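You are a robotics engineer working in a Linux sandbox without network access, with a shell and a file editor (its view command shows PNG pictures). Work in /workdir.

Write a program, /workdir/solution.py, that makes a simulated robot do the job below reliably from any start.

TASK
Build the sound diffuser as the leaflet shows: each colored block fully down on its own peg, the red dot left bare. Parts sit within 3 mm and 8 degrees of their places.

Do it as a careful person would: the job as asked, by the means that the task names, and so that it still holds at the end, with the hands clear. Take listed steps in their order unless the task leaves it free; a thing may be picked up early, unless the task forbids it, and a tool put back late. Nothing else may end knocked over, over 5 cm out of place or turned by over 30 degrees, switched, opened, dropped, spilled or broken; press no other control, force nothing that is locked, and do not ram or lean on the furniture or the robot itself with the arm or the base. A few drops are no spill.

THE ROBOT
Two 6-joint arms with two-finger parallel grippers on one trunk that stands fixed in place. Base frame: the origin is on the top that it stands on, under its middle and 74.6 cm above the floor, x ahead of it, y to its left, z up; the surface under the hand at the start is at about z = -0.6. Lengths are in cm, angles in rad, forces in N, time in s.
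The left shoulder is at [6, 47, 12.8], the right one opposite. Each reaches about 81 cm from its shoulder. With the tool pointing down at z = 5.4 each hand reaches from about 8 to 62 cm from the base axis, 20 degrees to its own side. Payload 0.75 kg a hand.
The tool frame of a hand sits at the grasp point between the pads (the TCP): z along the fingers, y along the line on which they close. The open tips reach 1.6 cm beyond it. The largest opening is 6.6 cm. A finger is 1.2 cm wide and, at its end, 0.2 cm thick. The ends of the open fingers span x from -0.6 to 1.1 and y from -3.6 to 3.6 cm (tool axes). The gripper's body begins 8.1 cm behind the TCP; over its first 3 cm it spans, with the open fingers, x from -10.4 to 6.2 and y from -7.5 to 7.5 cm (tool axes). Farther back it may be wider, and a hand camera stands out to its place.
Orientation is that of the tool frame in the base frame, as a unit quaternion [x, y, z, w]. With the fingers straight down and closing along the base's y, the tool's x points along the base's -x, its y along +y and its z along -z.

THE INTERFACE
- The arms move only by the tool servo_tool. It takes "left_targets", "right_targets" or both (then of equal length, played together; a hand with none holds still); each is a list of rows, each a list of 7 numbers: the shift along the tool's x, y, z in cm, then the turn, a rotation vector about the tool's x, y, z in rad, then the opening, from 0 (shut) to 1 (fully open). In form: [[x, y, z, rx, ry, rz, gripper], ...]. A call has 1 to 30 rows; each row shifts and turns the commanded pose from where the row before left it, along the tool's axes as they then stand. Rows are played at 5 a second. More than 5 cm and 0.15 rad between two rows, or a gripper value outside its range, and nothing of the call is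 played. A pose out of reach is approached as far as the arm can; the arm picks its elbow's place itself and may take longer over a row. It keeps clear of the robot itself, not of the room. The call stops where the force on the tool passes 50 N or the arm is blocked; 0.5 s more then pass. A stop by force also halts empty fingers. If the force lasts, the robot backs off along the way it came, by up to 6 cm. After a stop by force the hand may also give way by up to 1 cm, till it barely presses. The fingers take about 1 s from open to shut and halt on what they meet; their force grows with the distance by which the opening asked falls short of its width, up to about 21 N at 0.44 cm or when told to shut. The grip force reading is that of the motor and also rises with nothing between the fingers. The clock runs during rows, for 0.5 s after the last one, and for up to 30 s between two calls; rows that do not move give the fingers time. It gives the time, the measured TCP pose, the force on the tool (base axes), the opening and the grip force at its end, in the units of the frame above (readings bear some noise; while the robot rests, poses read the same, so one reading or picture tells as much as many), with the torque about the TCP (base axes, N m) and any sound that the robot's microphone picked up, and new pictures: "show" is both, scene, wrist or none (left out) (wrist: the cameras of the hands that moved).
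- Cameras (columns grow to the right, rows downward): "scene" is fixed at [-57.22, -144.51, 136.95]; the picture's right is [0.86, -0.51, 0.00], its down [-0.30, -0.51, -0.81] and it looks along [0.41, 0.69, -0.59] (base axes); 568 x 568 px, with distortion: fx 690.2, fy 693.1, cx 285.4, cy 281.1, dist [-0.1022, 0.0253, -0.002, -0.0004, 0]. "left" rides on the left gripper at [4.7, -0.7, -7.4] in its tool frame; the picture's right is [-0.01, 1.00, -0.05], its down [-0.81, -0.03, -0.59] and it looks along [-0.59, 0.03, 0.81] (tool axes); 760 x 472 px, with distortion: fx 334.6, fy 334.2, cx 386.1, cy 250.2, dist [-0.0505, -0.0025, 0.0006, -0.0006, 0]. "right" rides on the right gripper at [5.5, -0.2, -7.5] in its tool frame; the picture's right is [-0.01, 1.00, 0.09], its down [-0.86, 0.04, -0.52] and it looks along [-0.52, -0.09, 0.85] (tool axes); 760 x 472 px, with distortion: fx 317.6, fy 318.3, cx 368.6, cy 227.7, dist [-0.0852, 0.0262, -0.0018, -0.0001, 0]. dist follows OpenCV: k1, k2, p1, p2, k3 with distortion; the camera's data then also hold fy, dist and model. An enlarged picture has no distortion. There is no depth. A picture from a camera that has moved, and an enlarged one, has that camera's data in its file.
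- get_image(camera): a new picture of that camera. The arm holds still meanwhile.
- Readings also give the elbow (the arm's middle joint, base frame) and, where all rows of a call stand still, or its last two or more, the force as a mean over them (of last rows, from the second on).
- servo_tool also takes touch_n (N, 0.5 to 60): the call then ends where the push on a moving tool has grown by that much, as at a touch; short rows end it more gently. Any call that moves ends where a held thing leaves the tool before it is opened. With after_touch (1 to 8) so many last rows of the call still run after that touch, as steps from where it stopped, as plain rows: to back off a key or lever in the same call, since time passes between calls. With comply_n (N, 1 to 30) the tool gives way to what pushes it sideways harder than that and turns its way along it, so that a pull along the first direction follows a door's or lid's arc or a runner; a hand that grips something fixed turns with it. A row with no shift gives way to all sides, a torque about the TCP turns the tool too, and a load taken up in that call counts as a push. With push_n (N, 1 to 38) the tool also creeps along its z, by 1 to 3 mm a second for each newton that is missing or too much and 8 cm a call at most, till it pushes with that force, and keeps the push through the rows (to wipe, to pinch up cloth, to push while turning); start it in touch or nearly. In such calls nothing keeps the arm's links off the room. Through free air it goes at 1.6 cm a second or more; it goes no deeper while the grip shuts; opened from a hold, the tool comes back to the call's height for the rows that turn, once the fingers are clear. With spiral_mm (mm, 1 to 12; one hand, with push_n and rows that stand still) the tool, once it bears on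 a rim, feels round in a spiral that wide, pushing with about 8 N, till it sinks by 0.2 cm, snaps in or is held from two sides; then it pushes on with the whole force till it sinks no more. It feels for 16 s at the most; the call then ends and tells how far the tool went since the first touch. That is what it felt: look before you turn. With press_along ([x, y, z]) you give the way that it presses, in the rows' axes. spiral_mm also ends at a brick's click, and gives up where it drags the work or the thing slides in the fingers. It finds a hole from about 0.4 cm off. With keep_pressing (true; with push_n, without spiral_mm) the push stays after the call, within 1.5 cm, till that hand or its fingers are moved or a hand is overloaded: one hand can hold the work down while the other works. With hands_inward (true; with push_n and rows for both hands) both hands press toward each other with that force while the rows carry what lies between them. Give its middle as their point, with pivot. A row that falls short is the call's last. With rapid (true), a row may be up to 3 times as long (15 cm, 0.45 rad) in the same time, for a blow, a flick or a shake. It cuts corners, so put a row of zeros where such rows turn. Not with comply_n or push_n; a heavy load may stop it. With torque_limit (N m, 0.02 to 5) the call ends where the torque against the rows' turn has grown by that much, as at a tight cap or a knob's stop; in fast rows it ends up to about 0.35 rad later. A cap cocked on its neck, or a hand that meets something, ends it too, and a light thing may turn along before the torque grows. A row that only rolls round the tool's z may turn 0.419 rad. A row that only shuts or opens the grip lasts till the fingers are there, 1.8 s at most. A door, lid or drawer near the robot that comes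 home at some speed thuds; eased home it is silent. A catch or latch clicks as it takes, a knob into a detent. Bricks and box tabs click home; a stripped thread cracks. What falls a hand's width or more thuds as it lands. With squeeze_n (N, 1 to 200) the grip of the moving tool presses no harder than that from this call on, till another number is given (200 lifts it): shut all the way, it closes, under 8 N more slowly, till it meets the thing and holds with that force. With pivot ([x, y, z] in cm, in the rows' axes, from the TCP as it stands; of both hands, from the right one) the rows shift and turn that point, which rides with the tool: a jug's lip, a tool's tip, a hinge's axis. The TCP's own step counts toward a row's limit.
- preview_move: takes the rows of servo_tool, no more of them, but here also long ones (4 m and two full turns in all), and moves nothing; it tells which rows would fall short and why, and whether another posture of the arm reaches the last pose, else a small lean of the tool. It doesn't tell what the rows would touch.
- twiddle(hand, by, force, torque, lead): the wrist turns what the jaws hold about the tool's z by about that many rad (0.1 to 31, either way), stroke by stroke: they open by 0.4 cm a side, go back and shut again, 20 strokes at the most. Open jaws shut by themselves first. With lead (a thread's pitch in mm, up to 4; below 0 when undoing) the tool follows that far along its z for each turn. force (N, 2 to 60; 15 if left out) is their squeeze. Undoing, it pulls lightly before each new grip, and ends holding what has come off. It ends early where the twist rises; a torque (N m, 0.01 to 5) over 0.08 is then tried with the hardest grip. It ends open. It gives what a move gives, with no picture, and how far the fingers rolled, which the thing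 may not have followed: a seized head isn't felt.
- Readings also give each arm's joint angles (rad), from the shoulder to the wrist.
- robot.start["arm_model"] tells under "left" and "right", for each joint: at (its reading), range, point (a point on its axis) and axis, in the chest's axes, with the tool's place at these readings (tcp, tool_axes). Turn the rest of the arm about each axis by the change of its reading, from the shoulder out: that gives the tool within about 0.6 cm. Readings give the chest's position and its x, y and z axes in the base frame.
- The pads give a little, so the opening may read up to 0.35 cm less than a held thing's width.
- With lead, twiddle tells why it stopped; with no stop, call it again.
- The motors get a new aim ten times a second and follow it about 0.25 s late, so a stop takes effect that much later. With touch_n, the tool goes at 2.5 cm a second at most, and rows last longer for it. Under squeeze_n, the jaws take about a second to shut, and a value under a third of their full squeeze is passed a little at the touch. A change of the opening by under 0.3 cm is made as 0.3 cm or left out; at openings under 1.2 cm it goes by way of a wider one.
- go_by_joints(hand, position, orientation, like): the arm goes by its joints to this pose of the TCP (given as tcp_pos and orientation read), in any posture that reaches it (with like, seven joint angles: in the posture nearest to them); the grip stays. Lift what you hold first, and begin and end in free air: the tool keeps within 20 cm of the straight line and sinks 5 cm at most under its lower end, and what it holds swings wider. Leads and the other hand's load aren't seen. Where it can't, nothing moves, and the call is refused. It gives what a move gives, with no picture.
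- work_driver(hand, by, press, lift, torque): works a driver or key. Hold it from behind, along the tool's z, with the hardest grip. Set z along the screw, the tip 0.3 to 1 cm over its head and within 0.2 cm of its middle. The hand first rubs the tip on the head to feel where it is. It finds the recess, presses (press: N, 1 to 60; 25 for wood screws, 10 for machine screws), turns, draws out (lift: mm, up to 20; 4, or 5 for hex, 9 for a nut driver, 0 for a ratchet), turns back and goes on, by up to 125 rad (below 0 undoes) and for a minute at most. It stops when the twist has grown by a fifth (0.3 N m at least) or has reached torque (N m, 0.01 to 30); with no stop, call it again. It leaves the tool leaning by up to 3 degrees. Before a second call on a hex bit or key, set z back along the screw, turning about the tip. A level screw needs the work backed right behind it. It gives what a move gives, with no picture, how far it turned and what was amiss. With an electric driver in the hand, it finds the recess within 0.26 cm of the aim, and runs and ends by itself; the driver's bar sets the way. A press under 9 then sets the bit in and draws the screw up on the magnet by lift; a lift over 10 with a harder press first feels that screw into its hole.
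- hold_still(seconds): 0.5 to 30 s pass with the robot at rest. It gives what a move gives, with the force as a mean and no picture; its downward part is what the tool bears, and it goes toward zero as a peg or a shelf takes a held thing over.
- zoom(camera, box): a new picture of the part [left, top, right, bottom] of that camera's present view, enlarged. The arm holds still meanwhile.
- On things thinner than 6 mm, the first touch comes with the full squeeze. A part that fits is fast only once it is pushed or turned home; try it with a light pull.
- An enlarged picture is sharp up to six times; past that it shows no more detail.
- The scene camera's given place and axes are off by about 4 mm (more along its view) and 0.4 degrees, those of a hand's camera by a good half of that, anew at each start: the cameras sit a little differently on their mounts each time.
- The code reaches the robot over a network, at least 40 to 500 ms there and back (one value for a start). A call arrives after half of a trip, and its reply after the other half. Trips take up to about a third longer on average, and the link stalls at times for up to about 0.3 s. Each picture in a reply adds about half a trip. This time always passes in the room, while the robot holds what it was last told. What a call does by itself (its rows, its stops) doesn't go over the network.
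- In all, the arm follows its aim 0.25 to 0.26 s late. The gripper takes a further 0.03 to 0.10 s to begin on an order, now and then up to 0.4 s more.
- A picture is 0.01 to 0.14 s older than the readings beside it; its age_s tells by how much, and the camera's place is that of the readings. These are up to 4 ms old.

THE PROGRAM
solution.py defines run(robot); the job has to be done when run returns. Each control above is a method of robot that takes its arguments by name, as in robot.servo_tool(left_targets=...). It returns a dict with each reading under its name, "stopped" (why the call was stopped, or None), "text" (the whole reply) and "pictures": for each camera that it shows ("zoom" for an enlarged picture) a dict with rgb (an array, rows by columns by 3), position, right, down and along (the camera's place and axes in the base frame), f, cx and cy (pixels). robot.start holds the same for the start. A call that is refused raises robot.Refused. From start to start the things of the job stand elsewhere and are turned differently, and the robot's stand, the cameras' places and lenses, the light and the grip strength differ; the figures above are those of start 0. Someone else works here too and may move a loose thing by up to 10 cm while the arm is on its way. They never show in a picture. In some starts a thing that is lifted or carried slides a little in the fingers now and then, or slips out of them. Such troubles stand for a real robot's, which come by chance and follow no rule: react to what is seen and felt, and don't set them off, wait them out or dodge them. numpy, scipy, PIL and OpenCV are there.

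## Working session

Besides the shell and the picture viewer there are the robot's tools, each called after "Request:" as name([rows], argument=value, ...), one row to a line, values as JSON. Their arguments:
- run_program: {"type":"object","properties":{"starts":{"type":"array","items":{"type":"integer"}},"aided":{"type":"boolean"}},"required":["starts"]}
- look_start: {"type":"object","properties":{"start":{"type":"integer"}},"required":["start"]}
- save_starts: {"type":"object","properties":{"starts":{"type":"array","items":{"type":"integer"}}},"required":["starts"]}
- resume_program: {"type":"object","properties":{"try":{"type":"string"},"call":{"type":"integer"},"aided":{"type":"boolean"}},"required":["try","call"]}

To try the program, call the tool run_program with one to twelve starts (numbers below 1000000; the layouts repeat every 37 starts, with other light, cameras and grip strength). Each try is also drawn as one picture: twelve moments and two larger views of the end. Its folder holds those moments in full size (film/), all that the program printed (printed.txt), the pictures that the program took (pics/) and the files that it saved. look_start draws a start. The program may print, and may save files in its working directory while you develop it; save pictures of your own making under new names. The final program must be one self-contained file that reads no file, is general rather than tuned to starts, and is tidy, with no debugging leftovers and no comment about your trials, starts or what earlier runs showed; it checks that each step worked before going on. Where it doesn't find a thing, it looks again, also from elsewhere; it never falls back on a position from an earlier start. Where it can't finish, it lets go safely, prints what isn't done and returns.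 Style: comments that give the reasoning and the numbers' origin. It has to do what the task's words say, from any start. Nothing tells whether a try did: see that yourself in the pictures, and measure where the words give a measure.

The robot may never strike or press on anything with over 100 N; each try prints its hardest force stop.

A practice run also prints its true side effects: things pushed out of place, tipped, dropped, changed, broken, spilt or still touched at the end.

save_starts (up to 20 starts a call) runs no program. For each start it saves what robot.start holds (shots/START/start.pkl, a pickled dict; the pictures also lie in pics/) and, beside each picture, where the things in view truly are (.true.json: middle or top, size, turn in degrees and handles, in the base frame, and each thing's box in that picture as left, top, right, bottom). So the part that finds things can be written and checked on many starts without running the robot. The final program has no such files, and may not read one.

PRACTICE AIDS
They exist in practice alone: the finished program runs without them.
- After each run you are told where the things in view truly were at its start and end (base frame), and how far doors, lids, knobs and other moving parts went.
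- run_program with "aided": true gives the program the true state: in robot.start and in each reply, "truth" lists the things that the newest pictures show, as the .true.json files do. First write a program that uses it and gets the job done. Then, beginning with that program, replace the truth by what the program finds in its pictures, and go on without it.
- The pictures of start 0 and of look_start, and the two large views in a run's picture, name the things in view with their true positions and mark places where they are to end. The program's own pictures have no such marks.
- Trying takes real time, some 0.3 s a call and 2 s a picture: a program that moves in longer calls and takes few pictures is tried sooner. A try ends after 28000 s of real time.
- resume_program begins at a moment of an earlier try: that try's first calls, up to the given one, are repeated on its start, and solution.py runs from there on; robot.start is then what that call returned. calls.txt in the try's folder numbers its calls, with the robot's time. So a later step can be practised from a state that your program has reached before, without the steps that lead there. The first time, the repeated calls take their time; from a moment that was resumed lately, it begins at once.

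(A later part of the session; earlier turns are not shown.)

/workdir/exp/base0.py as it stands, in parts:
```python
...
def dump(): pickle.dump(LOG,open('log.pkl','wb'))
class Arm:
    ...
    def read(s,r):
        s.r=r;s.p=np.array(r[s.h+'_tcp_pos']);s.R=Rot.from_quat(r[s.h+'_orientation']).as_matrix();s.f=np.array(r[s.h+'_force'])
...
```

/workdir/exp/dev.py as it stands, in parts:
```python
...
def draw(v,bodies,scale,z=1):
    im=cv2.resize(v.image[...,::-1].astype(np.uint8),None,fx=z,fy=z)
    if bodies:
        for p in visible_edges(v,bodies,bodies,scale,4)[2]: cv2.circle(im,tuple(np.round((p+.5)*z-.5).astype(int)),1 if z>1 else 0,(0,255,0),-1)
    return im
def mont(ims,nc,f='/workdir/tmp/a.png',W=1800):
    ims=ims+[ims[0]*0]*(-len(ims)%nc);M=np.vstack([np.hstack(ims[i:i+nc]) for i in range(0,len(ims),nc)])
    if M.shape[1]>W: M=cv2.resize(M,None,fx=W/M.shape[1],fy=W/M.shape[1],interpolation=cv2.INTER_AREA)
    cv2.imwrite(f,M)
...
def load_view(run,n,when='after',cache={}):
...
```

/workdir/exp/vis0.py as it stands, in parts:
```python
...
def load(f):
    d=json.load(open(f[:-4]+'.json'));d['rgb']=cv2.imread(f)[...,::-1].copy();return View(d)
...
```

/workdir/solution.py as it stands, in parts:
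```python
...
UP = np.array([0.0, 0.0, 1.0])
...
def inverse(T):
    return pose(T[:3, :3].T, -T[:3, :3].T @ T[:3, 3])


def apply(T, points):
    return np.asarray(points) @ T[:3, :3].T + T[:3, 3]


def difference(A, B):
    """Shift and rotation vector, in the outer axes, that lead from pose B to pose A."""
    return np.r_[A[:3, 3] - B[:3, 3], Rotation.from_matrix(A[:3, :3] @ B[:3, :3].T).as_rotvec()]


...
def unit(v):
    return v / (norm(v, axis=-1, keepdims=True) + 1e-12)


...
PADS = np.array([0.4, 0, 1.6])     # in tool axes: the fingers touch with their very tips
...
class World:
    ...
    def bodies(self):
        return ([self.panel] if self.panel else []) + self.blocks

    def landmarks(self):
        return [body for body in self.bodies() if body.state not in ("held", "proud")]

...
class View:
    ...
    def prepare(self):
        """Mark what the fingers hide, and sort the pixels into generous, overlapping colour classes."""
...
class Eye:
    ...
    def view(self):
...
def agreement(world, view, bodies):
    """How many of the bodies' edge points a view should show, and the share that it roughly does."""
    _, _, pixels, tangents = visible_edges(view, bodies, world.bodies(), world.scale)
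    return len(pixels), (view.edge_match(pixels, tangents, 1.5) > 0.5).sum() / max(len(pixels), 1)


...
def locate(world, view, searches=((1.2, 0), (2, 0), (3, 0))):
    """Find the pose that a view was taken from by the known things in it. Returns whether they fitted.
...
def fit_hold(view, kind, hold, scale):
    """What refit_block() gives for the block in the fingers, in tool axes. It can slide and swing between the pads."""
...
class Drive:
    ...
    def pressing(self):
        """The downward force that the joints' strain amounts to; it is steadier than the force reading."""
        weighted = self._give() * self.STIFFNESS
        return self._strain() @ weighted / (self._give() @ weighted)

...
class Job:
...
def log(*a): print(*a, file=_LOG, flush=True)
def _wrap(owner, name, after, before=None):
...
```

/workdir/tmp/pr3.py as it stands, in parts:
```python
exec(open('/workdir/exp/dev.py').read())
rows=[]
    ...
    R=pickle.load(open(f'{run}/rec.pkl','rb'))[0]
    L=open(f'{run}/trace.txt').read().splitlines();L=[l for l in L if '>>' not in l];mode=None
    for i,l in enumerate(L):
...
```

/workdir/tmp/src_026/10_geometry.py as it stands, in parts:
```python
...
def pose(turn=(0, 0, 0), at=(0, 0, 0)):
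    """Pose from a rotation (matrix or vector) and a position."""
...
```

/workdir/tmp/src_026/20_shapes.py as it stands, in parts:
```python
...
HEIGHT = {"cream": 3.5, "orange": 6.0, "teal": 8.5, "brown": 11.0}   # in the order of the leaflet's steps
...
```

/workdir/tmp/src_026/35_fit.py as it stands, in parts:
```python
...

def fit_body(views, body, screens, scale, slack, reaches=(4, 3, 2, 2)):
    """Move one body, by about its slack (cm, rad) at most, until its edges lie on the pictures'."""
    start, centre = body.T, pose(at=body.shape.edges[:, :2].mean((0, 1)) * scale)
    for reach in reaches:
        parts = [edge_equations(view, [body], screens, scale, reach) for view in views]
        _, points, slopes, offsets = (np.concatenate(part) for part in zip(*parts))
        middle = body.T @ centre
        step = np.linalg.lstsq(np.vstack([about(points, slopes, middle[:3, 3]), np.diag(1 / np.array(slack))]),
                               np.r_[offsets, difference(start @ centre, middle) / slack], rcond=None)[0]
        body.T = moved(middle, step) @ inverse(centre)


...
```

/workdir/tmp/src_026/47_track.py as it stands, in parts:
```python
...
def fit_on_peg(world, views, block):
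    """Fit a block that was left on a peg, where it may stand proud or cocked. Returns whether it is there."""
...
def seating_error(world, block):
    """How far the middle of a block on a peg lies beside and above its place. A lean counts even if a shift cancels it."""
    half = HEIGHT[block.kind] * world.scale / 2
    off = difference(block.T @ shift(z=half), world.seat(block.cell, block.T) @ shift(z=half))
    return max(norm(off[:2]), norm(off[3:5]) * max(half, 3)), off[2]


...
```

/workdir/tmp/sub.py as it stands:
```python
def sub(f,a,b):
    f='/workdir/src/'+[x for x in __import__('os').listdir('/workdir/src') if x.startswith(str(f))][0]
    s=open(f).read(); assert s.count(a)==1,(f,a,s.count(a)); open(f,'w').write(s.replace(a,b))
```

```bash
cd /workdir && grep -n "class Eye" -A95 src/30_view.py | cut -c1-170; grep -n "^def locate" -A25 src/*.py | cut -c1-190; sed -n 1,39p src/90_debug.py | cut -c1-240
```

```text
168:class Eye:
169-    """A hand's camera: how it sits on the tool, and how the tool's true pose differs from its reading.
170-
171-    A Kalman filter learns that difference from the pictures. Most of it is an offset in each joint.
172-    The last six states hold what is left at the present posture; they fade as the arm moves on.
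173-    """
174-
175-    # Spreads in cm and rad: joint offsets, offsets fixed in the base and in the tool, and the local rest.
176-    LOCAL = np.array([0.07] * 3 + [0.0025] * 3)
177-    SPREAD = np.r_[0.012, 0.005, 0.007, 0.04, 0.025, 0.05, [0.18] * 3, [0.003] * 3, [0.07] * 3, [0.004] * 3, LOCAL]
178-    PLAY = np.array([0.025] * 3 + [0.001] * 3)    # from one picture to the next
179-
180-    def __init__(self, drive, picture):
181-        self.drive, self.pictures = drive, 1
182-        self.mount = self.given_mount = inverse(drive.reading) @ camera_pose(picture)
183-        self.white, self.posture = None, drive.linkage.joints(drive.reading)
184-        self.offsets = np.zeros(6)                # the joint offsets about which the model is linear
185-        self.forget()
186-
187-    def forget(self):
188-        self.state, self.covariance = np.zeros(24), np.diag(self.SPREAD ** 2)
189-
190-    def view(self):
191-        drive = self.drive
192-        picture = drive.robot.get_image(camera=drive.side)["pictures"][drive.side]
193-        # The tool's readings are noisy, so the mount that they give is averaged over all pictures.
194-        self.pictures += 1
195-        change = difference(inverse(drive.reading) @ camera_pose(picture), self.given_mount)
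196-        self.given_mount = moved(self.given_mount, change / self.pictures)
197-        return View(picture, camera_pose(picture) @ inverse(self.given_mount), drive.width, self)
198-
199-    def set_up(self, views):
200-        """Correct the mount by the outline of the hand's own fingers, and take the table's colour as white."""
201-        lines = np.array([np.linspace(outline[i], outline[i + 1], 14)[1:-1] for i in (0, 2, 3)
202-                          for outline in (finger_outline(views[0].opening, way) for way in (-1, 1))])
203-        points, runs = lines.reshape(-1, 3), np.gradient(lines, axis=1).reshape(-1, 3)
204-        given, lens = self.mount, views[0]
205-        spread = np.array([0.2, 0.2, 0.25, 0.004, 0.004, 0.008])   # the mounts' stated error
206-        tangents = unit(lens.project(points + 0.01 * runs, given) - lens.project(points, given))
207-
208-        def merit(steps, blur):
209-            pixels = lens.project(displaced(points, steps, given[:3, 3]), given)
210-            return np.mean([view.edge_match(pixels, tangents, blur).sum(1) for view in views], axis=0)
211-
212-        step = climb(merit, np.diag(spread ** 2), (10, 7, 5, 3, 2))
213-        for reach in (4, 3, 2):
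214-            pixels = lens.project(points, moved(given, step))
215-            found = [view.nearest_edges(pixels, tangents, reach) for view in views]
216-            offsets, normals = np.ma.median(np.ma.masked_invalid([f[0] for f in found]), axis=0), found[0][1]
217-            usable = ((pixels > 4) & (pixels < lens.size - 5)).all(1)
218-            weights = usable / np.hypot(0.4, offsets.filled(1e3))
219-            slopes = np.stack([((lens.project(points, moved(given, step + 1e-4 * d)) - pixels) * normals).sum(1) / 1e-4
220-                               for d in np.eye(6)], 1)
221-            step += np.linalg.lstsq(np.vstack([slopes * weights[:, None], np.diag(1 / spread)]),
222-                                    np.r_[offsets.filled(0) * weights, -step / spread], rcond=None)[0]
223-        self.mount = moved(given, step)
224-        # Most of what lies ahead of the fingers is table: its colour is the mode of those pixels.
225-        shades = np.log(np.vstack([view.image[:view.size[1] // 3:6, ::6].reshape(-1, 3) for view in views]) + 1)
226-        mode = np.median(shades, axis=0)
227-        for window in (0.15, 0.1, 0.07, 0.05):
228-            off = shades - mode
229-            mode = np.median(shades[(np.ptp(off, axis=1) < window) & (off[:, 1] > -0.4)], axis=0)
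230-        self.white = np.exp(mode).astype(np.float32)
231-
232-    def _model(self, reading):
233-        """Matrix and constant that turn the filter's state into the pose error at a reading."""
234-        linkage = self.drive.linkage
235-        q = linkage.joints(reading)
236-        (axes, origins), tool = linkage.axes(q + self.offsets), linkage.tool(q + self.offsets)
237-        joints = np.vstack([np.cross(axes, tool[:3, 3] - origins).T, axes.T])
238-        return (np.hstack([joints, np.eye(6), np.kron(np.eye(2), tool[:3, :3]), np.eye(6)]),
239-                difference(tool, linkage.tool(q)) - joints @ self.offsets)
240-
241-    def _kept(self, reading):
242-        return np.r_[np.ones(18), [np.exp(-norm(self.drive.linkage.joints(reading) - self.posture) / 1.5)] * 6]
243-
244-    def move_on(self, reading):
245-        kept = self._kept(reading)
246-        self.state = self.state * kept
247-        self.covariance = self.covariance * np.outer(kept, kept) + np.diag((1 - kept ** 2) * self.SPREAD ** 2)
248-        self.posture = self.drive.linkage.joints(reading)
249-
250-    def true_pose(self, reading):
251-        matrix, constant = self._model(reading)
252-        return moved(reading, matrix @ (self.state * self._kept(reading)) + constant)
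253-
254-    def reading_for(self, T):
255-        """What the motors read when the tool truly is at T."""
256-        reading = T
257-        for _ in range(4):
258-            reading = moved(reading, difference(T, self.true_pose(reading)))
259-        return reading
260-
261-    def expect(self, views):
262-        """Model matrix, mean and covariance of the pose errors of several views together."""
263-        matrix, constant = (np.concatenate(part) for part in zip(*(self._model(view.reading) for view in views)))
src/45_survey.py:121:def locate(world, view, searches=((1.2, 0), (2, 0), (3, 0))):
src/45_survey.py-122-    """Find the pose that a view was taken from by the known things in it. Returns whether they fitted.
src/45_survey.py-123-
src/45_survey.py-124-    Each search gives the doubt about that pose, as align() takes it, and how far the panel may have shifted.
src/45_survey.py-125-    """
src/45_survey.py-126-    view.eye.move_on(view.reading)
src/45_survey.py-127-    places, trials = [body.T for body in world.bodies()], []
src/45_survey.py-128-
src/45_survey.py-129-    def restore(tool, poses):
src/45_survey.py-130-        view.tool = tool
src/45_survey.py-131-        for body, T in zip(world.bodies(), poses):
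src/45_survey.py-132-            body.T = T
src/45_survey.py-133-
src/45_survey.py-134-    for doubt, reach in searches:
src/45_survey.py-135-        if reach:
src/45_survey.py-136-            refind_panel(world, [view], reach)
src/45_survey.py-137-        align(world, view, doubt)
src/45_survey.py-138-        fitted = adjust(world, [view], (4, 3, 2))[view.eye]
src/45_survey.py-139-        count, share = agreement(world, view, world.landmarks())
src/45_survey.py-140-        # The pegs repeat, so a shifted panel is believed only if all else on it fits as well.
src/45_survey.py-141-        sound = count >= 25 and (share > 0.75 or not reach)
src/45_survey.py-142-        trials.append((share * sound, view.tool, [body.T for body in world.bodies()], fitted))
src/45_survey.py-143-        restore(view.eye.true_pose(view.reading), places)
src/45_survey.py-144-        if share > 0.75 or count < 25:
src/45_survey.py-145-            break
src/45_survey.py-146-    share, tool, poses, fitted = max(trials, key=lambda trial: trial[0])
# ---------------------------------------------------------------- DEBUG LAYER (never in the final file)
import pickle, time, os
np.set_printoptions(precision=2, suppress=True, linewidth=170)
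_LOG = open('trace.txt', 'w'); _N = [0]; _K = np.r_[1, 1, 1, 57.3, 57.3, 57.3]; _REC = []
def log(*a): print(*a, file=_LOG, flush=True)
def _wrap(owner, name, after, before=None):
    f = getattr(owner, name)
    def g(*a, **k):
        b = before(*a, **k) if before else None
        try: r = f(*a, **k)
        except Mishap as e: log('  !!', name, str(e)[:90]); raise
        if after: after(r, b, *a, **k)
        return r
    setattr(owner, name, g)
_vi = View.__init__
def _vinit(s, picture, *a):
    _vi(s, picture, *a); s.n = _N[0]; _N[0] += 1
    s.meta = {k: v for k, v in picture.items() if k != 'rgb'}
    cv2.imwrite('v%03d.jpg' % s.n, np.asarray(picture['rgb'])[..., ::-1], [cv2.IMWRITE_JPEG_QUALITY, 97, cv2.IMWRITE_JPEG_SAMPLING_FACTOR, cv2.IMWRITE_JPEG_SAMPLING_FACTOR_444])
    _REC.append(dict(meta=s.meta, reading=s.reading, opening=s.opening, side=s.eye.drive.side))
View.__init__ = _vinit
def _state(w): return [(b.kind, b.T, b.state, b.cell) for b in w.bodies()]
def _blook(job, arm): return arm.hold, arm.tool, _state(job.world), (arm.eye.state, arm.eye.covariance, arm.eye.offsets, arm.eye.posture)
def _alook(v, b, job, arm):
    w = job.world; t = min(w.blocks, key=lambda c: norm((c.middle(w.scale) - v.tool[:3, 3])[:2]))
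    ev = lambda c: '%s %d/%.2f/%.2f' % (c.kind[0], *evidence(v, c, w.bodies(), w.scale))
    s = '  v%d t%.0f agr %d/%.2f %s %s d%s' % (v.n, arm.drive.reply['time'], *agreement(w, v, w.landmarks()), ev(w.panel), ev(t), difference(v.tool, b[1])[:3])
    if arm.load:
        s += ' dh%s' % (difference(arm.hold, b[0]) * _K)
        m = getattr(job, 'mv', None)
        if m and m.cell:
            off = difference(arm.load.T, w.seat(m.cell, m.goal)) * _K
            if norm(off[:2]) < 3: s += ' off%s' % off
    log(' '.join(s.split()))
    _REC[v.n].update(tool=v.tool, hold0=b[0], hold=arm.hold, before=b[2], eye=b[3], after=_state(w), mount=arm.eye.mount, white=arm.eye.white, scale=w.scale)
_wrap(Job, 'look', _alook, _blook)
def _bmove(job, m):
    job.mv = m
    log('MOVE', m.arm.drive.side, m.block.kind, m.block.state, m.start[:3, 3].round(1), '->', m.cell, m.goal[:3, 3].round(1), 'lean %.0f cost %.1f w %.2f' % (np.degrees(np.arctan2(m.hold[0, 2], -m.hold[2, 2])), m.cost, m.arm.drive.width))
```

```bash
cd /workdir && cat build.sh && cat > tmp/flex.py <<'E'
import copy
_JOB=[]
_wrap(Job,'survey',lambda r,b,job:_JOB.append(job))
def _probe(tag, d):
    job=_JOB[0];arm=[a for a in job.arms if a.drive is d][0];e=arm.eye;w=job.world
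    keep=(e.state.copy(),e.covariance.copy(),e.offsets.copy(),e.posture.copy());Ts=[(b,b.T) for b in w.bodies()];hold=(arm.hold,arm.expected_hold,arm.hold_is_sure);P0=w.panel.T
    pred=arm.tool
    v=e.view();v.prepare()
    dh=0
    if arm.load:
        sh,h=fit_hold(v,arm.load.kind,arm.expected_hold,w.scale);arm.load.T=v.tool@h;dh=(difference(h,arm.hold)*_K)[4],apply(inverse(h),PADS)-apply(inverse(arm.hold),PADS)
    locate(w,v)
    tool=P0@inverse(w.panel.T)@v.tool
    rad=unit((pred[:3,3]-d.linkage.shoulder)*(1,1,0));B=np.array([rad,np.cross(UP,rad),UP])
    log('  FLEX',tag,v.n,'F %.0f'%d.pressing(),'tip',B@(apply(tool,PADS)-apply(pred,PADS)),'rot',B@difference(tool,pred)[3:]*57.3,'agr %d/%.2f'%agreement(w,v,w.landmarks()),'at',B@(apply(tool,PADS)-job.focus),'ex.rad %.1f'%(pred[:3,0]@rad),dh)
    e.state,e.covariance,e.offsets,e.posture=keep;arm.hold,arm.expected_hold,arm.hold_is_sure=hold
    for b,T in Ts: b.T=T
_wrap(Arm,'push_down',None,lambda arm,*a,**k:_probe('pre ',arm.drive))
_wrap(Drive,'relax',lambda r,b,d:_probe('post',d),lambda d:_probe('load',d))
_un=Job.unfinished
Job.unfinished=lambda job:[c for c in _un(job) if c in('cream','orange')]
E
./build.sh debug && cat tmp/flex.py >> solution.py
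```

```text
#!/bin/bash
# build.sh [debug]
cd /workdir; python3 - "$1" <<'P'
import glob,sys
fs=sorted(glob.glob('src/[0-8]*.py'))+(['src/90_debug.py'] if sys.argv[1]=='debug' else [])
open('solution.py','w').write('\n\n\n'.join(open(f).read().strip('\n') for f in fs)+'\n')
P
python3 -c "compile(open('/workdir/solution.py').read(),'s','exec')" && wc -l solution.py
2391 solution.py
```

Request:
run_program(starts=[1131,1127], aided=true)

```text
start 1131: the program ran to its end; ended at 797 s after 444 calls; force stops 0; side effects: none; picture: runs/027_start1131/film.png
truly, at the start (base frame, cm): diffuser panel middle [31.9, 10.8, 1.0], turned 2.0 degrees; cream block middle [27.0, 31.4, 1.1], turned -79.0 degrees; cream block middle [19.4, -17.6, 1.1], turned -75.0 degrees; cream block middle [16.0, 1.1, 1.1], turned -113.0 degrees; cream block middle [15.0, 31.0, 1.1], turned 32.0 degrees; orange block middle [39.8, -6.0, 2.4], turned -90.0 degrees; orange block middle [33.6, -14.7, 2.4], turned -146.0 degrees; orange block middle [33.6, -4.7, 2.4], turned -92.0 degrees; orange block middle [51.1, 33.7, 2.4], turned 66.0 degrees; teal block middle [48.3, -7.9, 3.7], turned 2.0 degrees; teal block middle [53.2, 21.9, 3.7], turned -98.0 degrees; teal block middle [40.5, -13.6, 3.7], turned -99.0 degrees; teal block middle [31.8, 39.0, 3.7], turned 147.0 degrees; brown block middle [34.1, 27.4, 5.0], turned 170.0 degrees; brown block middle [52.3, -26.9, 5.0], turned -22.0 degrees; brown block middle [38.6, 32.5, 5.0], turned -131.0 degrees
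truly, at the end (base frame, cm): diffuser panel middle [31.8, 10.8, 1.0], turned 2.0 degrees; cream block middle [38.7, 8.7, 3.3], turned -178.0 degrees; cream block middle [25.3, 3.8, 3.3], turned 92.0 degrees; cream block middle [29.3, 17.4, 3.3], turned 93.0 degrees; cream block middle [34.0, 13.1, 3.3], turned 2.0 degrees; orange block middle [34.3, 4.1, 4.6], turned -88.0 degrees; orange block middle [29.6, 8.4, 4.6], turned 2.0 degrees; orange block middle [25.0, 12.8, 4.6], turned 92.0 degrees; orange block middle [38.3, 17.8, 4.6], turned 93.0 degrees; teal block middle [48.3, -7.9, 3.7], turned 2.0 degrees; teal block middle [53.2, 21.9, 3.7], turned -98.0 degrees; teal block middle [40.5, -13.6, 3.7], turned -99.0 degrees; teal block middle [31.8, 39.0, 3.7], turned 147.0 degrees; brown block middle [34.1, 27.4, 5.0], turned 170.0 degrees; brown block middle [52.3, -26.9, 5.0], turned -22.0 degrees; brown block middle [38.6, 32.5, 5.0], turned -131.0 degrees
The diffuser is built.
views 129 real 753 cpu 66

start 1127: the program ran to its end; ended at 670 s after 456 calls; force stops 1, the hardest at 50 N; side effects: none; picture: runs/027_start1127/film.png
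truly, at the start (base frame, cm): diffuser panel middle [33.5, 12.3, 1.4], turned 165.0 degrees; cream block middle [16.5, 29.2, 1.5], turned -101.0 degrees; cream block middle [10.3, -8.3, 1.5], turned -169.0 degrees; cream block middle [13.3, 8.1, 1.5], turned 127.0 degrees; cream block middle [9.7, 31.8, 1.5], turned -171.0 degrees; orange block middle [27.7, 30.8, 2.9], turned -165.0 degrees; orange block middle [25.5, -11.8, 2.9], turned -63.0 degrees; orange block middle [31.2, -4.6, 2.9], turned -95.0 degrees; orange block middle [32.0, 40.4, 2.9], turned 140.0 degrees; teal block middle [37.7, 29.6, 4.2], turned -91.0 degrees; teal block middle [36.1, -17.2, 4.2], turned 158.0 degrees; teal block middle [45.1, -2.8, 4.2], turned 86.0 degrees; teal block middle [44.7, -10.6, 4.2], turned -139.0 degrees; brown block middle [44.3, 27.6, 5.5], turned -114.0 degrees; brown block middle [41.7, 43.5, 5.5], turned -101.0 degrees; brown block middle [38.1, -6.4, 5.5], turned -90.0 degrees
truly, at the end (base frame, cm): diffuser panel middle [33.5, 12.3, 1.4], turned 164.0 degrees; cream block middle [42.0, 17.1, 3.8], turned 164.0 degrees; cream block middle [33.9, 5.1, 3.8], turned 75.0 degrees; cream block middle [30.7, 10.7, 3.8], turned -105.0 degrees; cream block middle [27.5, 16.4, 3.8], turned 74.0 degrees; orange block middle [25.1, 7.5, 5.1], turned 75.0 degrees; orange block middle [36.3, 13.9, 5.1], turned -16.0 degrees; orange block middle [39.5, 8.3, 5.1], turned -106.0 degrees; orange block middle [33.1, 19.6, 5.1], turned 74.0 degrees; teal block middle [37.7, 29.6, 4.2], turned -91.0 degrees; teal block middle [36.1, -17.2, 4.2], turned 158.0 degrees; teal block middle [45.1, -2.8, 4.2], turned 86.0 degrees; teal block middle [44.7, -10.6, 4.2], turned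 -139.0 degrees; brown block middle [44.3, 27.6, 5.5], turned -114.0 degrees; brown block middle [41.7, 43.5, 5.5], turned -101.0 degrees; brown block middle [38.1, -6.4, 5.5], turned -90.0 degrees
The diffuser is built.
views 134 real 716 cpu 68
```

```bash
cd /workdir && for s in 1131 1127; do grep -E "FLEX|PRESS|MOVE|onpeg" runs/027_start$s/trace.txt | sed -e 's/np.float64//; s/array//; s/  */ /g; s/\([0-9]\.[0-9][0-9]\)[0-9]*/\1/g; s/agr [0-9/.]*//; s/loose.*->//; s/cost.*//' | cut -c1-150 | head -52; done
```

```text
MOVE left cream  (1, 3) [29.7 17.1 1.4] lean 10 
 FLEX pre 23 F 1 tip [-0.01 -0.03 -0.04] rot [0.04 0.09 0.07]  at [ 0.02 -0. 3.56] ex.rad 0.6 ((0.01), ([ 0., 0., -0.]))
 FLEX load 24 F 24 tip [-0.02 -0.04 0. ] rot [-0.01 0.16 -0.03]  at [-0.05 0.06 3.21] ex.rad 0.6 ((-0.12), ([-0., -0., -0.]))
 FLEX post 25 F -0 tip [-0.04 -0.01 0.01] rot [0.09 0.2 0.01]  at [-0.04 0.05 3.19] ex.rad 0.6 ((0.27), ([ 0., -0., 0.]))
 onpeg True [-0.05 0.04 0.5 0.02 -0.53 0.17]
PRESS cream (1, 3)
 FLEX pre 27 F -0 tip [ 0.01 -0.01 -0.12] rot [ 0.04 -0.03 0.01]  at [-0.03 -0.07 4.09] ex.rad -0.6 0
 FLEX load 28 F 30 tip [ 0.02 -0.05 -0.12] rot [ 0.03 -0. -0.06]  at [-0.02 -0.05 3.39] ex.rad -0.6 0
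 FLEX post 29 F -0 tip [ 0.01 -0.01 -0.12] rot [ 0.01 -0.02 -0.12]  at [-0.02 -0.05 3.4 ] ex.rad -0.6 0
 onpeg True [-0.03 0.03 -0.02 0.12 -0.52 0.69]
MOVE right cream  (0, 0) [25.6 3.5 1.4] lean 10 
 FLEX pre 37 F 1 tip [0.02 0. 0.01] rot [0.2 0.02 0.04]  at [ 0.07 -0.09 3.02] ex.rad 0.9 ((-0.00), ([ 0., 0., -0.]))
 FLEX load 38 F 25 tip [0.02 0.02 0.03] rot [ 0.08 -0.16 0.01]  at [-0.06 -0.03 2.59] ex.rad 0.9 ((0.07), ([ 0., -0., -0.]))
 FLEX post 39 F 0 tip [0.03 0.01 0.02] rot [ 0.08 -0.06 0.03]  at [-0.06 -0.04 2.58] ex.rad 0.9 ((0.12), ([ 0., 0., -0.]))
 onpeg True [-0.02 -0.05 0.51 -0.07 -0.17 0.12]
PRESS cream (0, 0)
 FLEX pre 41 F -1 tip [-0.02 -0.02 0.04] rot [-0.03 0.03 -0.12]  at [-0.01 0.05 4.18] ex.rad -0.4 0
 FLEX load 42 F 31 tip [ 0.03 -0.06 0.03] rot [-0.11 0.09 -0.18]  at [-0.15 0.05 3.37] ex.rad -0.4 0
 FLEX post 43 F 0 tip [-0. -0.01 0.04] rot [-0.12 0.2 -0.23]  at [-0.14 0.06 3.41] ex.rad -0.4 0
 onpeg True [-0.04 0. -0.06 0.03 -0.01 0.14]
MOVE left cream  (2, 2) [34.3 12.7 1.4] lean 30 
 FLEX pre 52 F 0 tip [0. 0.02 0.03] rot [ 0.06 0.04 -0.07]  at [-0. 0.03 3.1 ] ex.rad -0.7 ((-0.05), ([-0., 0., -0.]))
 FLEX load 53 F 15 tip [ 0.01 -0. -0.04] rot [ 0.12 0.08 -0.04]  at [0.05 0.09 2.22] ex.rad -0.7 ((0.13), ([-0., 0., -0.]))
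 FLEX post 54 F -0 tip [ 0. 0.01 -0.04] rot [0.18 0.1 0.05]  at [0.05 0.08 2.22] ex.rad -0.7 ((0.17), ([ 0., 0., -0.]))
 onpeg True [ 0.05 -0.04 -0. 0.02 0.05 -0.09]
MOVE left cream  (3, 1) [39. 8.4 1.4] lean 0 
 FLEX pre 63 F 1 tip [-0.02 -0.01 -0.02] rot [ 0.1 0.1 -0.04]  at [-0.04 -0. 2.96] ex.rad -0.8 ((-0.02), ([-0., 0., -0.]))
 FLEX load 64 F 25 tip [ 0.01 -0.05 -0.02] rot [ 0.06 0.01 -0. ]  at [-0.02 0.03 2.09] ex.rad -0.8 ((0.03), ([ 0., 0., -0.]))
 FLEX post 65 F -0 tip [-0.01 -0.01 -0.01] rot [ 0.05 -0.06 -0.03]  at [-0.02 0.03 2.09] ex.rad -0.8 ((0.01), ([-0., 0., -0.]))
 onpeg True [-0. 0. 0.06 0.18 0.1 0.01]
MOVE left orange  (3, 3) [38.7 17.4 1.4] lean 10 
 FLEX pre 75 F 1 tip [-0. 0.02 0.01] rot [0.06 0.12 0.01]  at [0.01 0.06 4.98] ex.rad 0.7 ((-0.01), ([ 0., 0., -0.]))
 FLEX load 76 F 25 tip [-0.01 -0.01 -0.02] rot [0.16 0.14 0.03]  at [-0.08 0.04 4.66] ex.rad 0.7 ((0.11), ([ 0., 0., -0.]))
 FLEX post 77 F -0 tip [-0.02 0.01 0. ] rot [0.06 0.01 0.02]  at [-0.07 0.06 4.65] ex.rad 0.7 ((0.11), ([ 0., -0., -0.]))
 onpeg True [-0.01 0.05 0.57 -0.21 -0.15 -0.19]
PRESS orange (3, 3)
 FLEX pre 79 F 1 tip [ 0.01 0.02 -0.05] rot [ 0.02 -0.02 0.02]  at [0.01 0.02 6.89] ex.rad -0.7 0
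 FLEX load 80 F 29 tip [ 0.04 -0.03 -0.06] rot [ 0.04 0.03 -0.08]  at [ 0.02 -0.03 5.96] ex.rad -0.7 0
 FLEX post 81 F 0 tip [ 0.01 0. -0.07] rot [ 0.14 -0.08 -0.08]  at [ 0.02 -0.03 5.96] ex.rad -0.7 0
 onpeg True [-0.03 0.01 -0.01 -0.17 -0.02 0.62]
MOVE left orange  (0, 2) [25.3 12.5 1.4] lean 10 
 FLEX pre 90 F 1 tip [0.02 0.01 0.02] rot [ 0.02 0.08 -0. ]  at [0.06 0.03 4.7 ] ex.rad -0.5 ((0.02), ([ 0., 0., -0.]))
 FLEX load 91 F 22 tip [ 0.01 -0.03 -0.01] rot [ 0.02 0.04 -0.07]  at [-0.02 0. 3.82] ex.rad -0.5 ((-0.05), ([0., 0., 0.]))
 FLEX post 92 F -0 tip [-0. -0. 0.01] rot [ 0. -0.02 0.04]  at [-0.02 0.01 3.83] ex.rad -0.5 ((-0.00), ([0., 0., 0.]))
 onpeg True [-0.02 0.04 0.05 0.1 -0.21 -0.36]
MOVE right orange  (2, 0) [34.6 3.7 1.4] lean 10 
 FLEX pre 101 F 1 tip [ 0.01 0.02 -0.01] rot [ 0.08 -0.1 -0.04]  at [0.05 0.02 5.01] ex.rad 0.8 ((-0.00), ([ 0., -0., -0.]))
 FLEX load 102 F 26 tip [0. 0.01 0.03] rot [-0. -0.15 0.07]  at [-0.03 -0.01 4.61] ex.rad 0.8 ((0.19), ([ 0., -0., -0.]))
 FLEX post 103 F 0 tip [0.02 0. 0.01] rot [ 0.13 -0.1 0.08]  at [-0.04 -0.02 4.6 ] ex.rad 0.8 ((0.27), ([ 0., 0., -0.]))
 onpeg True [-0.02 -0.04 0.52 0.13 0.09 0.13]
PRESS orange (2, 0)
 FLEX pre 105 F 0 tip [ 0.01 0.02 -0.01] rot [-0.01 -0.02 -0.05]  at [0.02 0.14 6.87] ex.rad -0.5 0
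MOVE left cream  (2, 2) [30.6 10.8 1.8] lean 10 
 FLEX pre 23 F 1 tip [ 0.01 -0.02 -0.03] rot [ 0.09 -0.05 0.12]  at [-0.04 -0.03 3.09] ex.rad 0.7 ((-0.05), ([-0., 0., 0.]))
 FLEX load 24 F 25 tip [-0. 0.01 0. ] rot [ 0.06 -0.03 0.22]  at [-0.33 -0.17 2.36] ex.rad 0.7 ((9.08), ([ 0.1 , -0. , -0.17]))
 FLEX post 25 F 0 tip [ 0. 0.01 -0.01] rot [ 0.07 -0.06 0.22]  at [-0.32 -0.17 2.35] ex.rad 0.7 ((9.02), ([ 0.1 , -0. , -0.17]))
 onpeg True [ 0.03 -0.06 0.42 -3.74 -7.72 0.18]
PRESS cream (2, 2)
 FLEX pre 27 F 0 tip [-0. 0.01 -0.01] rot [0.08 0.05 0.04]  at [-0.45 -0.28 4.29] ex.rad 0.7 0
 FLEX load 28 F 29 tip [-0.03 0. 0.01] rot [0.02 0.12 0.07]  at [-0.25 0.03 3.55] ex.rad 0.7 0
 FLEX post 29 F 0 tip [-0.02 -0. -0. ] rot [-0.02 0.03 0.03]  at [-0.24 0.03 3.58] ex.rad 0.7 0
 onpeg True [ 0.05 -0. 0.04 0.27 0.1 0.32]
MOVE left cream  (1, 3) [33.8 5.2 1.8] lean 20 
 FLEX pre 38 F 1 tip [ 0.01 0.03 -0. ] rot [ 0.12 -0.03 -0. ]  at [0.01 0.05 2.78] ex.rad -0.6 ((0.10), ([0., 0., 0.]))
 FLEX load 39 F 17 tip [-0. 0.01 0.02] rot [-0.02 -0.07 0.13]  at [0.08 0.01 1.85] ex.rad -0.6 ((0.34), ([ 0. , 0. , -0.01]))
 FLEX post 40 F 0 tip [0. 0.02 0.01] rot [ 0.1 -0.06 0.01]  at [0.08 0.01 1.85] ex.rad -0.6 ((0.50), ([ 0.01, 0. , -0.01]))
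 onpeg True [ 0. -0.04 -0. 0.21 0.03 0.12]
MOVE left cream  (0, 0) [41.9 17.2 1.8] lean 40 
 FLEX pre 48 F 1 tip [-0. 0. -0.03] rot [ 0.1 -0.03 -0. ]  at [0.14 0.1 3.05] ex.rad 0.7 ((-0.00), ([ 0., -0., 0.]))
 FLEX load 49 F 25 tip [-0. 0.02 0.03] rot [ 0.14 -0.06 0.07]  at [-0.09 0.01 2.24] ex.rad 0.7 ((5.42), ([ 0.03, -0. , -0.12]))
 FLEX post 50 F 0 tip [-0.01 0.01 -0. ] rot [ 0.08 -0.04 0.02]  at [-0.09 0. 2.23] ex.rad 0.7 ((5.39), ([ 0.03, -0. , -0.12]))
 onpeg True [-0.19 0.1 0.22 -0.31 -1.24 -0.06]
PRESS cream (0, 0)
 FLEX pre 52 F -0 tip [ 0.03 0.03 -0.03] rot [ 0.12 -0.06 -0.21]  at [-0.1 0.05 4.35] ex.rad 0.9 0
 onpeg True [ 0.05 0.01 0. 0.12 0.22 -0.02]
MOVE left cream  (3, 1) [27.4 16.4 1.8] lean 40 
 FLEX pre 61 F 1 tip [ 0. -0.01 0. ] rot [-0.02 -0. 0.03]  at [ 0.07 -0.03 3.07] ex.rad 0.6 ((-0.01), ([-0., -0., -0.]))
 FLEX load 62 F 24 tip [-0. 0.02 0.01] rot [-0.02 0.04 -0.06]  at [-0.1 -0.08 2.39] ex.rad 0.6 ((2.98), ([ 0.01, 0. , -0.07]))
 FLEX post 63 F -0 tip [-0.01 0.01 0. ] rot [ 0.04 0. -0.06]  at [-0.12 -0.09 2.37] ex.rad 0.6 ((3.54), ([ 0.02, 0. , -0.08]))
 onpeg True [-0.15 0.05 0.32 -0.24 -0.97 -0.18]
PRESS cream (3, 1)
 FLEX pre 65 F 1 tip [-0.04 0.01 0.03] rot [ 0.29 0.05 -0.19]  at [ 0.02 -0.04 4.41] ex.rad -0.6 0
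 FLEX load 66 F 27 tip [-0.02 0.01 0.02] rot [ 0.22 0.02 -0.06]  at [0.07 0.11 3.66] ex.rad -0.6 0
 FLEX post 67 F 0 tip [-0.02 0.01 0.01] rot [ 0.14 0.01 -0.05]  at [0.07 0.11 3.66] ex.rad -0.6 0
 onpeg True [-0.01 0.07 0.07 0. -0.13 -0.13]
MOVE left orange  (0, 2) [39.4 8.3 1.8] lean 10 
 FLEX pre 76 F 1 tip [-0.01 0.01 -0.02] rot [ 0.02 0.01 -0.02]  at [0.03 0.04 4.92] ex.rad 0.8 ((0.01), ([-0., 0., 0.]))
 FLEX load 77 F 26 tip [-0.02 -0.01 0.01] rot [ 0.09 0.04 -0.06]  at [-0.36 -0.17 4.1 ] ex.rad 0.8 ((7.33), ([ 0.07, -0. , -0.12]))
 FLEX post 78 F 0 tip [-0.01 -0. -0. ] rot [ 0.13 0.01 -0.04]  at [-0.35 -0.17 4.1 ] ex.rad 0.8 ((7.20), ([ 0.07, 0. , -0.13]))
 onpeg True [ 0.09 0.01 0.28 -1.89 -6.33 -0.23]
PRESS orange (0, 2)
 FLEX pre 80 F -0 tip [-0.02 -0.01 0.02] rot [ 0.11 0.06 -0.04]  at [-0.56 -0.4 6.88] ex.rad 0.8 0
 FLEX load 81 F 29 tip [-0.02 -0. 0.02] rot [0.1 0.05 0.06]  at [-0.05 -0.03 6.37] ex.rad 0.8 0
 FLEX post 82 F 0 tip [-0.02 -0. 0. ] rot [0.1 0.06 0.08]  at [-0.03 -0.03 6.4 ] ex.rad 0.8 0
 onpeg True [ 0.07 -0.02 -0.01 -0.04 -0.17 -0.17]
MOVE left orange  (1, 1) [36.2 14. 1.8] lean 20 
 FLEX pre 92 F 1 tip [ 0. 0.01 -0.01] rot [0.04 0.03 0.06]  at [ 0.11 -0.04 5.02] ex.rad 0.8 ((-0.12), ([-0., -0., 0.]))
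 FLEX load 93 F 24 tip [0. 0.03 0.02] rot [ 0.07 -0.01 -0.13]  at [-0.28 -0.11 4. ] ex.rad 0.8 ((5.35), ([ 0.06, -0. , -0.19]))
 FLEX post 94 F 0 tip [ 0.01 0.05 -0. ] rot [ 0.16 0.09 -0.1 ]  at [-0.27 -0.12 4. ] ex.rad 0.8 ((5.17), ([ 0.06, -0. , -0.19]))
 onpeg True [ 0.04 0.03 0.18 -1.01 -4.61 -0.01]
PRESS orange (1, 1)
 FLEX pre 96 F 0 tip [0. 0.02 0.01] rot [ 0.09 -0. -0.02]  at [-0.46 -0.26 6.99] ex.rad 0.8 0
 FLEX load 97 F 29 tip [-0.01 0.03 0.07] rot [ 0.1 0. -0. ]  at [-0.16 0.12 6.47] ex.rad 0.8 0
 FLEX post 98 F 0 tip [-0.01 0.03 0.05] rot [ 0.09 0.01 -0.06]  at [-0.16 0.12 6.48] ex.rad 0.8 0
```

```bash
cd /workdir && cat exp/dev.py | cut -c1-220; cat tmp/sub.py; cat tmp/chk.py | cut -c1-200; cat tmp/par.sh
```

```text
import glob,pickle,json,time,sys
for f in sorted(glob.glob('/workdir/src/[0-8]*.py')): exec(compile(open(f).read(),f,'exec'))
np.set_printoptions(precision=2,suppress=True,linewidth=170)
def truth(st):
    th={}
    for c in ['scene','left','right']:
        for t in json.load(open(f'/workdir/shots/{st%37}/pics/000_{c}.true.json'))['things']: th[(t['name'],tuple(t['centre']))]=t
    th=[t for t in th.values() if 'block' in t['name'] or 'panel' in t['name']];p=[t for t in th if 'panel' in t['name']][0]
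    w=World();s=w.scale=p['size'][0]/19.8;z0=np.mean([t['centre'][2]-HEIGHT[t['name'].split()[0]]*s/2 for t in th if t is not p])
    w.panel=Body('panel',pose((0,0,np.radians(p['yaw'])),(*p['centre'][:2],z0)));w.blocks=[Body(t['name'].split()[0],pose((0,0,np.radians(t['yaw'])),(*t['centre'][:2],z0))) for t in th if t is not p]
    return w
class Fake:
    def __init__(s,start): s.start=start
def load_survey(st):
    L=pickle.load(open(f'/workdir/runs/008_start{st}/log.pkl','rb'));r=Fake(L[0]);V=[]
    for h in('left','right'):
        d=Drive(r,h);e=Eye(d,L[0]['pictures'][h]);own=[]
        for rep in L[1:]:
            if h in rep['pictures']: d._read(rep);own.append(View(rep['pictures'][h],d.reading,d.width,e))
        e.set_up(own)
        for v in own: v.prepare()
        V+=own
    return V
def draw(v,bodies,scale,z=1):
    im=cv2.resize(v.image[...,::-1].astype(np.uint8),None,fx=z,fy=z)
    if bodies:
        for p in visible_edges(v,bodies,bodies,scale,4)[2]: cv2.circle(im,tuple(np.round((p+.5)*z-.5).astype(int)),1 if z>1 else 0,(0,255,0),-1)
    return im
def mont(ims,nc,f='/workdir/tmp/a.png',W=1800):
    ims=ims+[ims[0]*0]*(-len(ims)%nc);M=np.vstack([np.hstack(ims[i:i+nc]) for i in range(0,len(ims),nc)])
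    if M.shape[1]>W: M=cv2.resize(M,None,fx=W/M.shape[1],fy=W/M.shape[1],interpolation=cv2.INTER_AREA)
    cv2.imwrite(f,M)
def mapped(st):
    """views with fitted poses and the true world brought into the fitted frame"""
    import os
    V=load_survey(st);f=f'/workdir/tmp/map{st}.pkl'
    if not os.path.exists(f):
        w,_=map_table(V)
        pickle.dump((w.scale,[(b.kind,b.T) for b in w.bodies()],[v.tool for v in V]),open(f,'wb'))
    s,B,T=pickle.load(open(f,'rb'));w=World();w.scale=s;B=[Body(*b) for b in B];w.panel,w.blocks=B[0],B[1:]
    for v,t in zip(V,T): v.tool=t
    return w,V
def load_run(run):
    R,S,P=pickle.load(open(f'/workdir/runs/{run}/rec.pkl','rb'));S=dict(S,pictures=P);r=Fake(S)
    return R,{h:Arm(r,h) for h in('left','right')}
def load_view(run,n,when='after',cache={}):
    if run not in cache: cache[run]=load_run(run)
    R,A=cache[run];r=R[n];a=A[r['side']];e=a.eye;k=r if 'mount' in r else [x for x in R if 'mount' in x and x['side']==r['side']][0]
    e.mount,e.white=k['mount'],k['white'];e.state,e.covariance,e.offsets,e.posture=k['eye']
    v=View(dict(r['meta'],rgb=cv2.imread(f'/workdir/runs/{run}/v{n:03d}.jpg')[...,::-1]),r['reading'],r['opening'],e);v.prepare();v.rec=r;v.arm=a
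    if when=='after' and 'tool' in r: v.tool=r['tool']
    w=World();w.scale=k['scale'];B=[]
    for kind,T,state,cell in k[when]: b=Body(kind,T,state);b.cell=cell;B.append(b)
    w.panel,w.blocks=B[0],B[1:];w.fixtures,w.clutter=pickle.load(open(f'/workdir/runs/{run}/room.pkl','rb'));w.clutter=w.clutter.astype(float)
    return w,v
def sub(f,a,b):
    f='/workdir/src/'+[x for x in __import__('os').listdir('/workdir/src') if x.startswith(str(f))][0]
    s=open(f).read(); assert s.count(a)==1,(f,a,s.count(a)); open(f,'w').write(s.replace(a,b))
"""end errors from the logged truth of aided runs"""
import sys,pickle,numpy as np
H={"cream":3.5,"orange":6.0,"teal":8.5,"brown":11.0}
def judge(name,p,yaw,B,s=None):
    P=np.array([b[1] for b in B]);best=None
    for s_ in ([s] if s else np.arange(.9,1.1,.002)):
        for dy in (-.4,-.2,0,.2,.4):
            a=np.radians(yaw+dy);R=np.array([[np.cos(a),-np.sin(a)],[np.sin(a),np.cos(a)]]);L=(P[:,:2]-p[:2])@R
            c=np.round(L/(4.3*s_)+1.5);e=np.c_[L-(c-1.5)*4.3*s_,P[:,2]-p[2]-np.array([(0.45+H[b[0]]/2)*s_ for b in B])]
            k=np.minimum(np.linalg.norm(e,axis=1),.4).sum()
            if best is None or k<best[0]: best=(k,c,e,s_)
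    _,c,e,s=best;n=np.linalg.norm(e,axis=1);d={tuple(int(x) for x in k):b[0][0].upper() for k,b in zip(c,B)}
    chart=''.join(d.get((i,j),'.') for i in range(4) for j in range(4));i=n.argmax()
    print(name,len(B),chart,'OK' if chart=='CBOTTOBCOTCB.CTO' and n.max()<.3 else 'CHECK','worst %.2f %s%s'%(n.max(),B[i][0],c[i].astype(int)),'maxz %.2f'%e[:,2].max(),'tilt',sorted(b[2] for b in B)[-
if __name__=='__main__':
  for run in sys.argv[1:]:
    F,TR=pickle.load(open(f'{run}/more.pkl','rb'));T=max([TR[k] for k in sorted(TR)[-3:]][::-1],key=lambda t:sum('block' in x['name'] for x in t))
    p=[x for x in T if 'diffuser' in x['name']][0]
    judge(run[5:],np.array(p['centre']),p['yaw'],[(x['name'].split()[0],x['centre'],x['tilt']) for x in T if x['name'].split()[0] in H and 'block' in x['name']],p['size'][0]/19.8)
#!/bin/bash
# usage: par.sh script "args1" "args2"
export OMP_NUM_THREADS=1 OPENBLAS_NUM_THREADS=1; cd /workdir
python3 $1 $2 > tmp/o1 2>&1 &  python3 $1 $3 > tmp/o2 2>&1; wait; cat tmp/o1 tmp/o2
```

```bash
cd /workdir && python3 - <<'E'
exec(open('tmp/sub.py').read())
sub(35,'''def fit_body(views, body, screens, scale, slack, reaches=(4, 3, 2, 2)):
    """Move one body, by about its slack (cm, rad) at most, until its edges lie on the pictures'."""
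    start, centre = body.T, pose(at=body.shape.edges[:, :2].mean((0, 1)) * scale)
''','''def fit_body(views, body, screens, scale, slack, reaches=(4, 3, 2, 2), anchor=None):
    """Move one body, by about its slack (cm, rad) at its anchor or middle, until its edges lie on the pictures'."""
    start, centre = body.T, pose(at=body.shape.edges[:, :2].mean((0, 1)) * scale if anchor is None else anchor)
''')
E
cat > tmp/op.py <<'E'
exec(open('/workdir/exp/dev.py').read())
_fb=fit_body;CFG=[None]
def fit_body(views,body,screens,scale,slack,reaches):
    a,s=CFG[0];_fb(views,body,screens,scale,s,reaches,a)
cfgs=[(None,(0.15,0.15,0.3,0.02,0.02,0.04)),(0.5*UP,(0.06,0.06,0.3,0.05,0.05,0.04)),(0.5*UP,(0.03,0.03,0.3,0.05,0.05,0.04)),(0.5*UP,(0.03,0.03,0.3,0.02,0.02,0.04))]
out=[]
for run in sys.argv[2:]:
    F,T=pickle.load(open(f'{run}/more.pkl','rb'))
    L=open(f'{run}/trace.txt').read().splitlines();L=[l for l in L if '>>' not in l]
    for i,l in enumerate(L):
        if l.startswith(('MOVE','PRESS')): cell=eval(l[l.find('('):l.find(')')+1]) if '(' in l else None
        if 'onpeg True' in l and L[i-1][0]=='v' and 'push' in L[i-2]:
            n=int(L[i-1].split()[0][1:]);t=T[n];p=[x for x in t if 'diffuser' in x['name']]
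            if not p: continue
            p=p[0];s=p['size'][0]/19.8;a=np.radians(p['yaw']);Q=np.array([[np.cos(a),-np.sin(a)],[np.sin(a),np.cos(a)]]);c=p['centre'][:2]+Q@(np.array(cell)-1.5)*4.3*s
            b=[b for b in t if b['name'].split()[0] in HEIGHT and norm(b['centre'][:2]-c)<1.5]
            if not b: continue
            b=b[0];k=b['name'].split()[0];tz=b['centre'][2]-p['centre'][2]-(.45+HEIGHT[k]/2)*s
            w,v=load_view(run[5:],n);blk=[x for x in w.blocks if x.cell==cell][0];T0=blk.T;r=[]
            for CFG[0] in cfgs:
                blk.T=T0;fit_on_peg(w,[v],blk);r.append((*seating_error(w,blk),np.degrees(np.arccos(blk.T[2,2]))))
            out.append((run,n,k,tz,b['tilt'],r))
pickle.dump(out,open(sys.argv[1],'wb'))
E
time tmp/par.sh tmp/op.py "tmp/op1.pkl $(ls -d runs/026_*|tr '\n' ' ')" "tmp/op2.pkl $(ls -d runs/025_*|tr '\n' ' ')"
cat > tmp/op2.py <<'E'
import pickle,numpy as np
O=pickle.load(open('tmp/op1.pkl','rb'))+pickle.load(open('tmp/op2.pkl','rb'))
for k in('cream','orange','teal','brown'):
    o=[x for x in O if x[2]==k];tz=np.array([x[3] for x in o]);tt=np.array([x[4] for x in o]);R=np.array([x[5] for x in o])
    for j in range(R.shape[1]):
        e=np.maximum(R[:,j,0],R[:,j,1]-.05);good=(tt<=1)&(tz<.12);bad=(tt>=4)|(tz>.22)
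        print(k,j,len(o),'tilt err %.2f max %.1f'%((R[:,j,2]-tt).std(),abs(R[:,j,2]-tt).max()),'z err %.3f max %.2f'%((R[:,j,1]-tz).std(),abs(R[:,j,1]-tz).max()),'false %d/%d'%((e[good]>.12).sum(),good.sum()),'bad min',np.sort(e[bad])[:5].round(2))
E
python3 tmp/op2.py
```

```text
cream 0 95 tilt err 1.67 max 7.3 z err 0.050 max 0.19 false 3/60 bad min [0.11 0.11 0.17 0.17 0.18]
cream 1 95 tilt err 1.57 max 8.7 z err 0.052 max 0.19 false 1/60 bad min [0.1  0.11 0.13 0.17 0.19]
cream 2 95 tilt err 1.52 max 6.9 z err 0.059 max 0.21 false 4/60 bad min [0.06 0.13 0.13 0.13 0.17]
cream 3 95 tilt err 1.60 max 7.5 z err 0.055 max 0.21 false 3/60 bad min [0.1  0.13 0.13 0.17 0.17]
orange 0 84 tilt err 0.58 max 2.9 z err 0.059 max 0.34 false 0/58 bad min [0.18 0.19 0.21 0.27 0.29]
orange 1 84 tilt err 0.48 max 2.1 z err 0.059 max 0.35 false 0/58 bad min [0.18 0.19 0.21 0.27 0.29]
orange 2 84 tilt err 0.49 max 2.0 z err 0.059 max 0.34 false 0/58 bad min [0.18 0.19 0.22 0.28 0.29]
orange 3 84 tilt err 0.48 max 2.1 z err 0.059 max 0.34 false 0/58 bad min [0.18 0.19 0.22 0.28 0.29]
teal 0 99 tilt err 0.63 max 3.2 z err 0.051 max 0.13 false 6/65 bad min [0.25 0.27 0.3  0.32 0.32]
teal 1 99 tilt err 0.59 max 3.8 z err 0.052 max 0.13 false 5/65 bad min [0.24 0.28 0.3  0.33 0.33]
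teal 2 99 tilt err 0.55 max 3.8 z err 0.053 max 0.13 false 3/65 bad min [0.23 0.28 0.3  0.33 0.34]
teal 3 99 tilt err 0.55 max 3.8 z err 0.053 max 0.13 false 3/65 bad min [0.23 0.27 0.3  0.32 0.33]
brown 0 72 tilt err 0.49 max 1.4 z err 0.057 max 0.14 false 9/56 bad min [0.35 0.42 0.46 0.47 0.48]
brown 1 72 tilt err 0.42 max 1.1 z err 0.058 max 0.14 false 7/56 bad min [0.34 0.42 0.46 0.47 0.5 ]
brown 2 72 tilt err 0.41 max 1.1 z err 0.058 max 0.14 false 5/56 bad min [0.34 0.42 0.46 0.47 0.51]
brown 3 72 tilt err 0.41 max 1.1 z err 0.058 max 0.14 false 5/56 bad min [0.34 0.42 0.46 0.47 0.51]
real	1m36.704s
user	2m50.841s
sys	0m0.809s
```

```bash
cd /workdir && cat > tmp/op3.py <<'E'
import pickle,numpy as np
O=pickle.load(open('tmp/op1.pkl','rb'))+pickle.load(open('tmp/op2.pkl','rb'))
for x in O:
    if x[2]=='cream' and (abs(x[5][1][2]-x[4])>2.2 or abs(x[5][1][1]-x[3])>.12) or abs(x[5][1][1]-x[3])>.2: print(x[0][5:],x[1],x[2],'%.2f'%x[3],x[4],np.round(x[5][0],2),np.round(x[5][1],2))
E
python3 tmp/op3.py; cat tmp/show.py | cut -c1-250
```

```text
026_start1115 39 cream 0.31 9 [0.46 0.43 8.79] [0.46 0.43 8.76]
026_start1115 48 cream 0.41 11 [0.19 0.51 3.69] [0.4  0.32 5.99]
026_start1115 49 cream -0.09 0 [ 0.23 -0.05  4.34] [0.05 0.04 0.87]
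026_start1127 75 orange 0.22 5 [0.24 0.57 2.14] [0.19 0.57 2.94]
026_start1130 30 cream 0.30 8 [0.05 0.3  0.94] [0.05 0.3  0.87]
026_start1130 31 cream 0.20 4 [0.21 0.01 0.58] [0.21 0.01 0.73]
026_start1130 32 cream 0.20 4 [0.08 0.22 0.5 ] [0.13 0.08 1.77]
026_start1130 52 cream 0.40 11 [0.36 0.53 4.68] [0.12 0.43 2.3 ]
025_start1002 30 cream -0.03 1 [0.21 0.02 4.03] [0.22 0.02 4.18]
exec(open('exp/dev.py').read())
ims=[]
for n in sys.argv[2:]:
    w,v=load_view(sys.argv[1],int(n.rstrip('r')));im=draw(v,[] if n[-1]=='r' else w.bodies(),w.scale);cv2.putText(im,n,(5,20),0,.7,(0,255,255),2);ims.append(im)
mont(ims,min(2,len(ims)) if len(ims)<5 else 3,W=1900)
```

```bash
cd /workdir && cat > tmp/show2.py <<'E'
exec(open('exp/dev.py').read())
ims=[]
for a in sys.argv[1:]:
    run,n=a.split(':');w,v=load_view(run,int(n));im=draw(v,[],w.scale)[60:400,190:580];im=cv2.resize(im,None,fx=1.5,fy=1.5);cv2.putText(im,a[9:],(5,20),0,.7,(0,255,255),2);ims.append(im)
mont(ims,3,W=1900)
E
python3 tmp/show2.py 026_start1115:48 026_start1115:49 026_start1130:30 026_start1130:31 026_start1130:52 025_start1002:30
```

```text
(no output)
```

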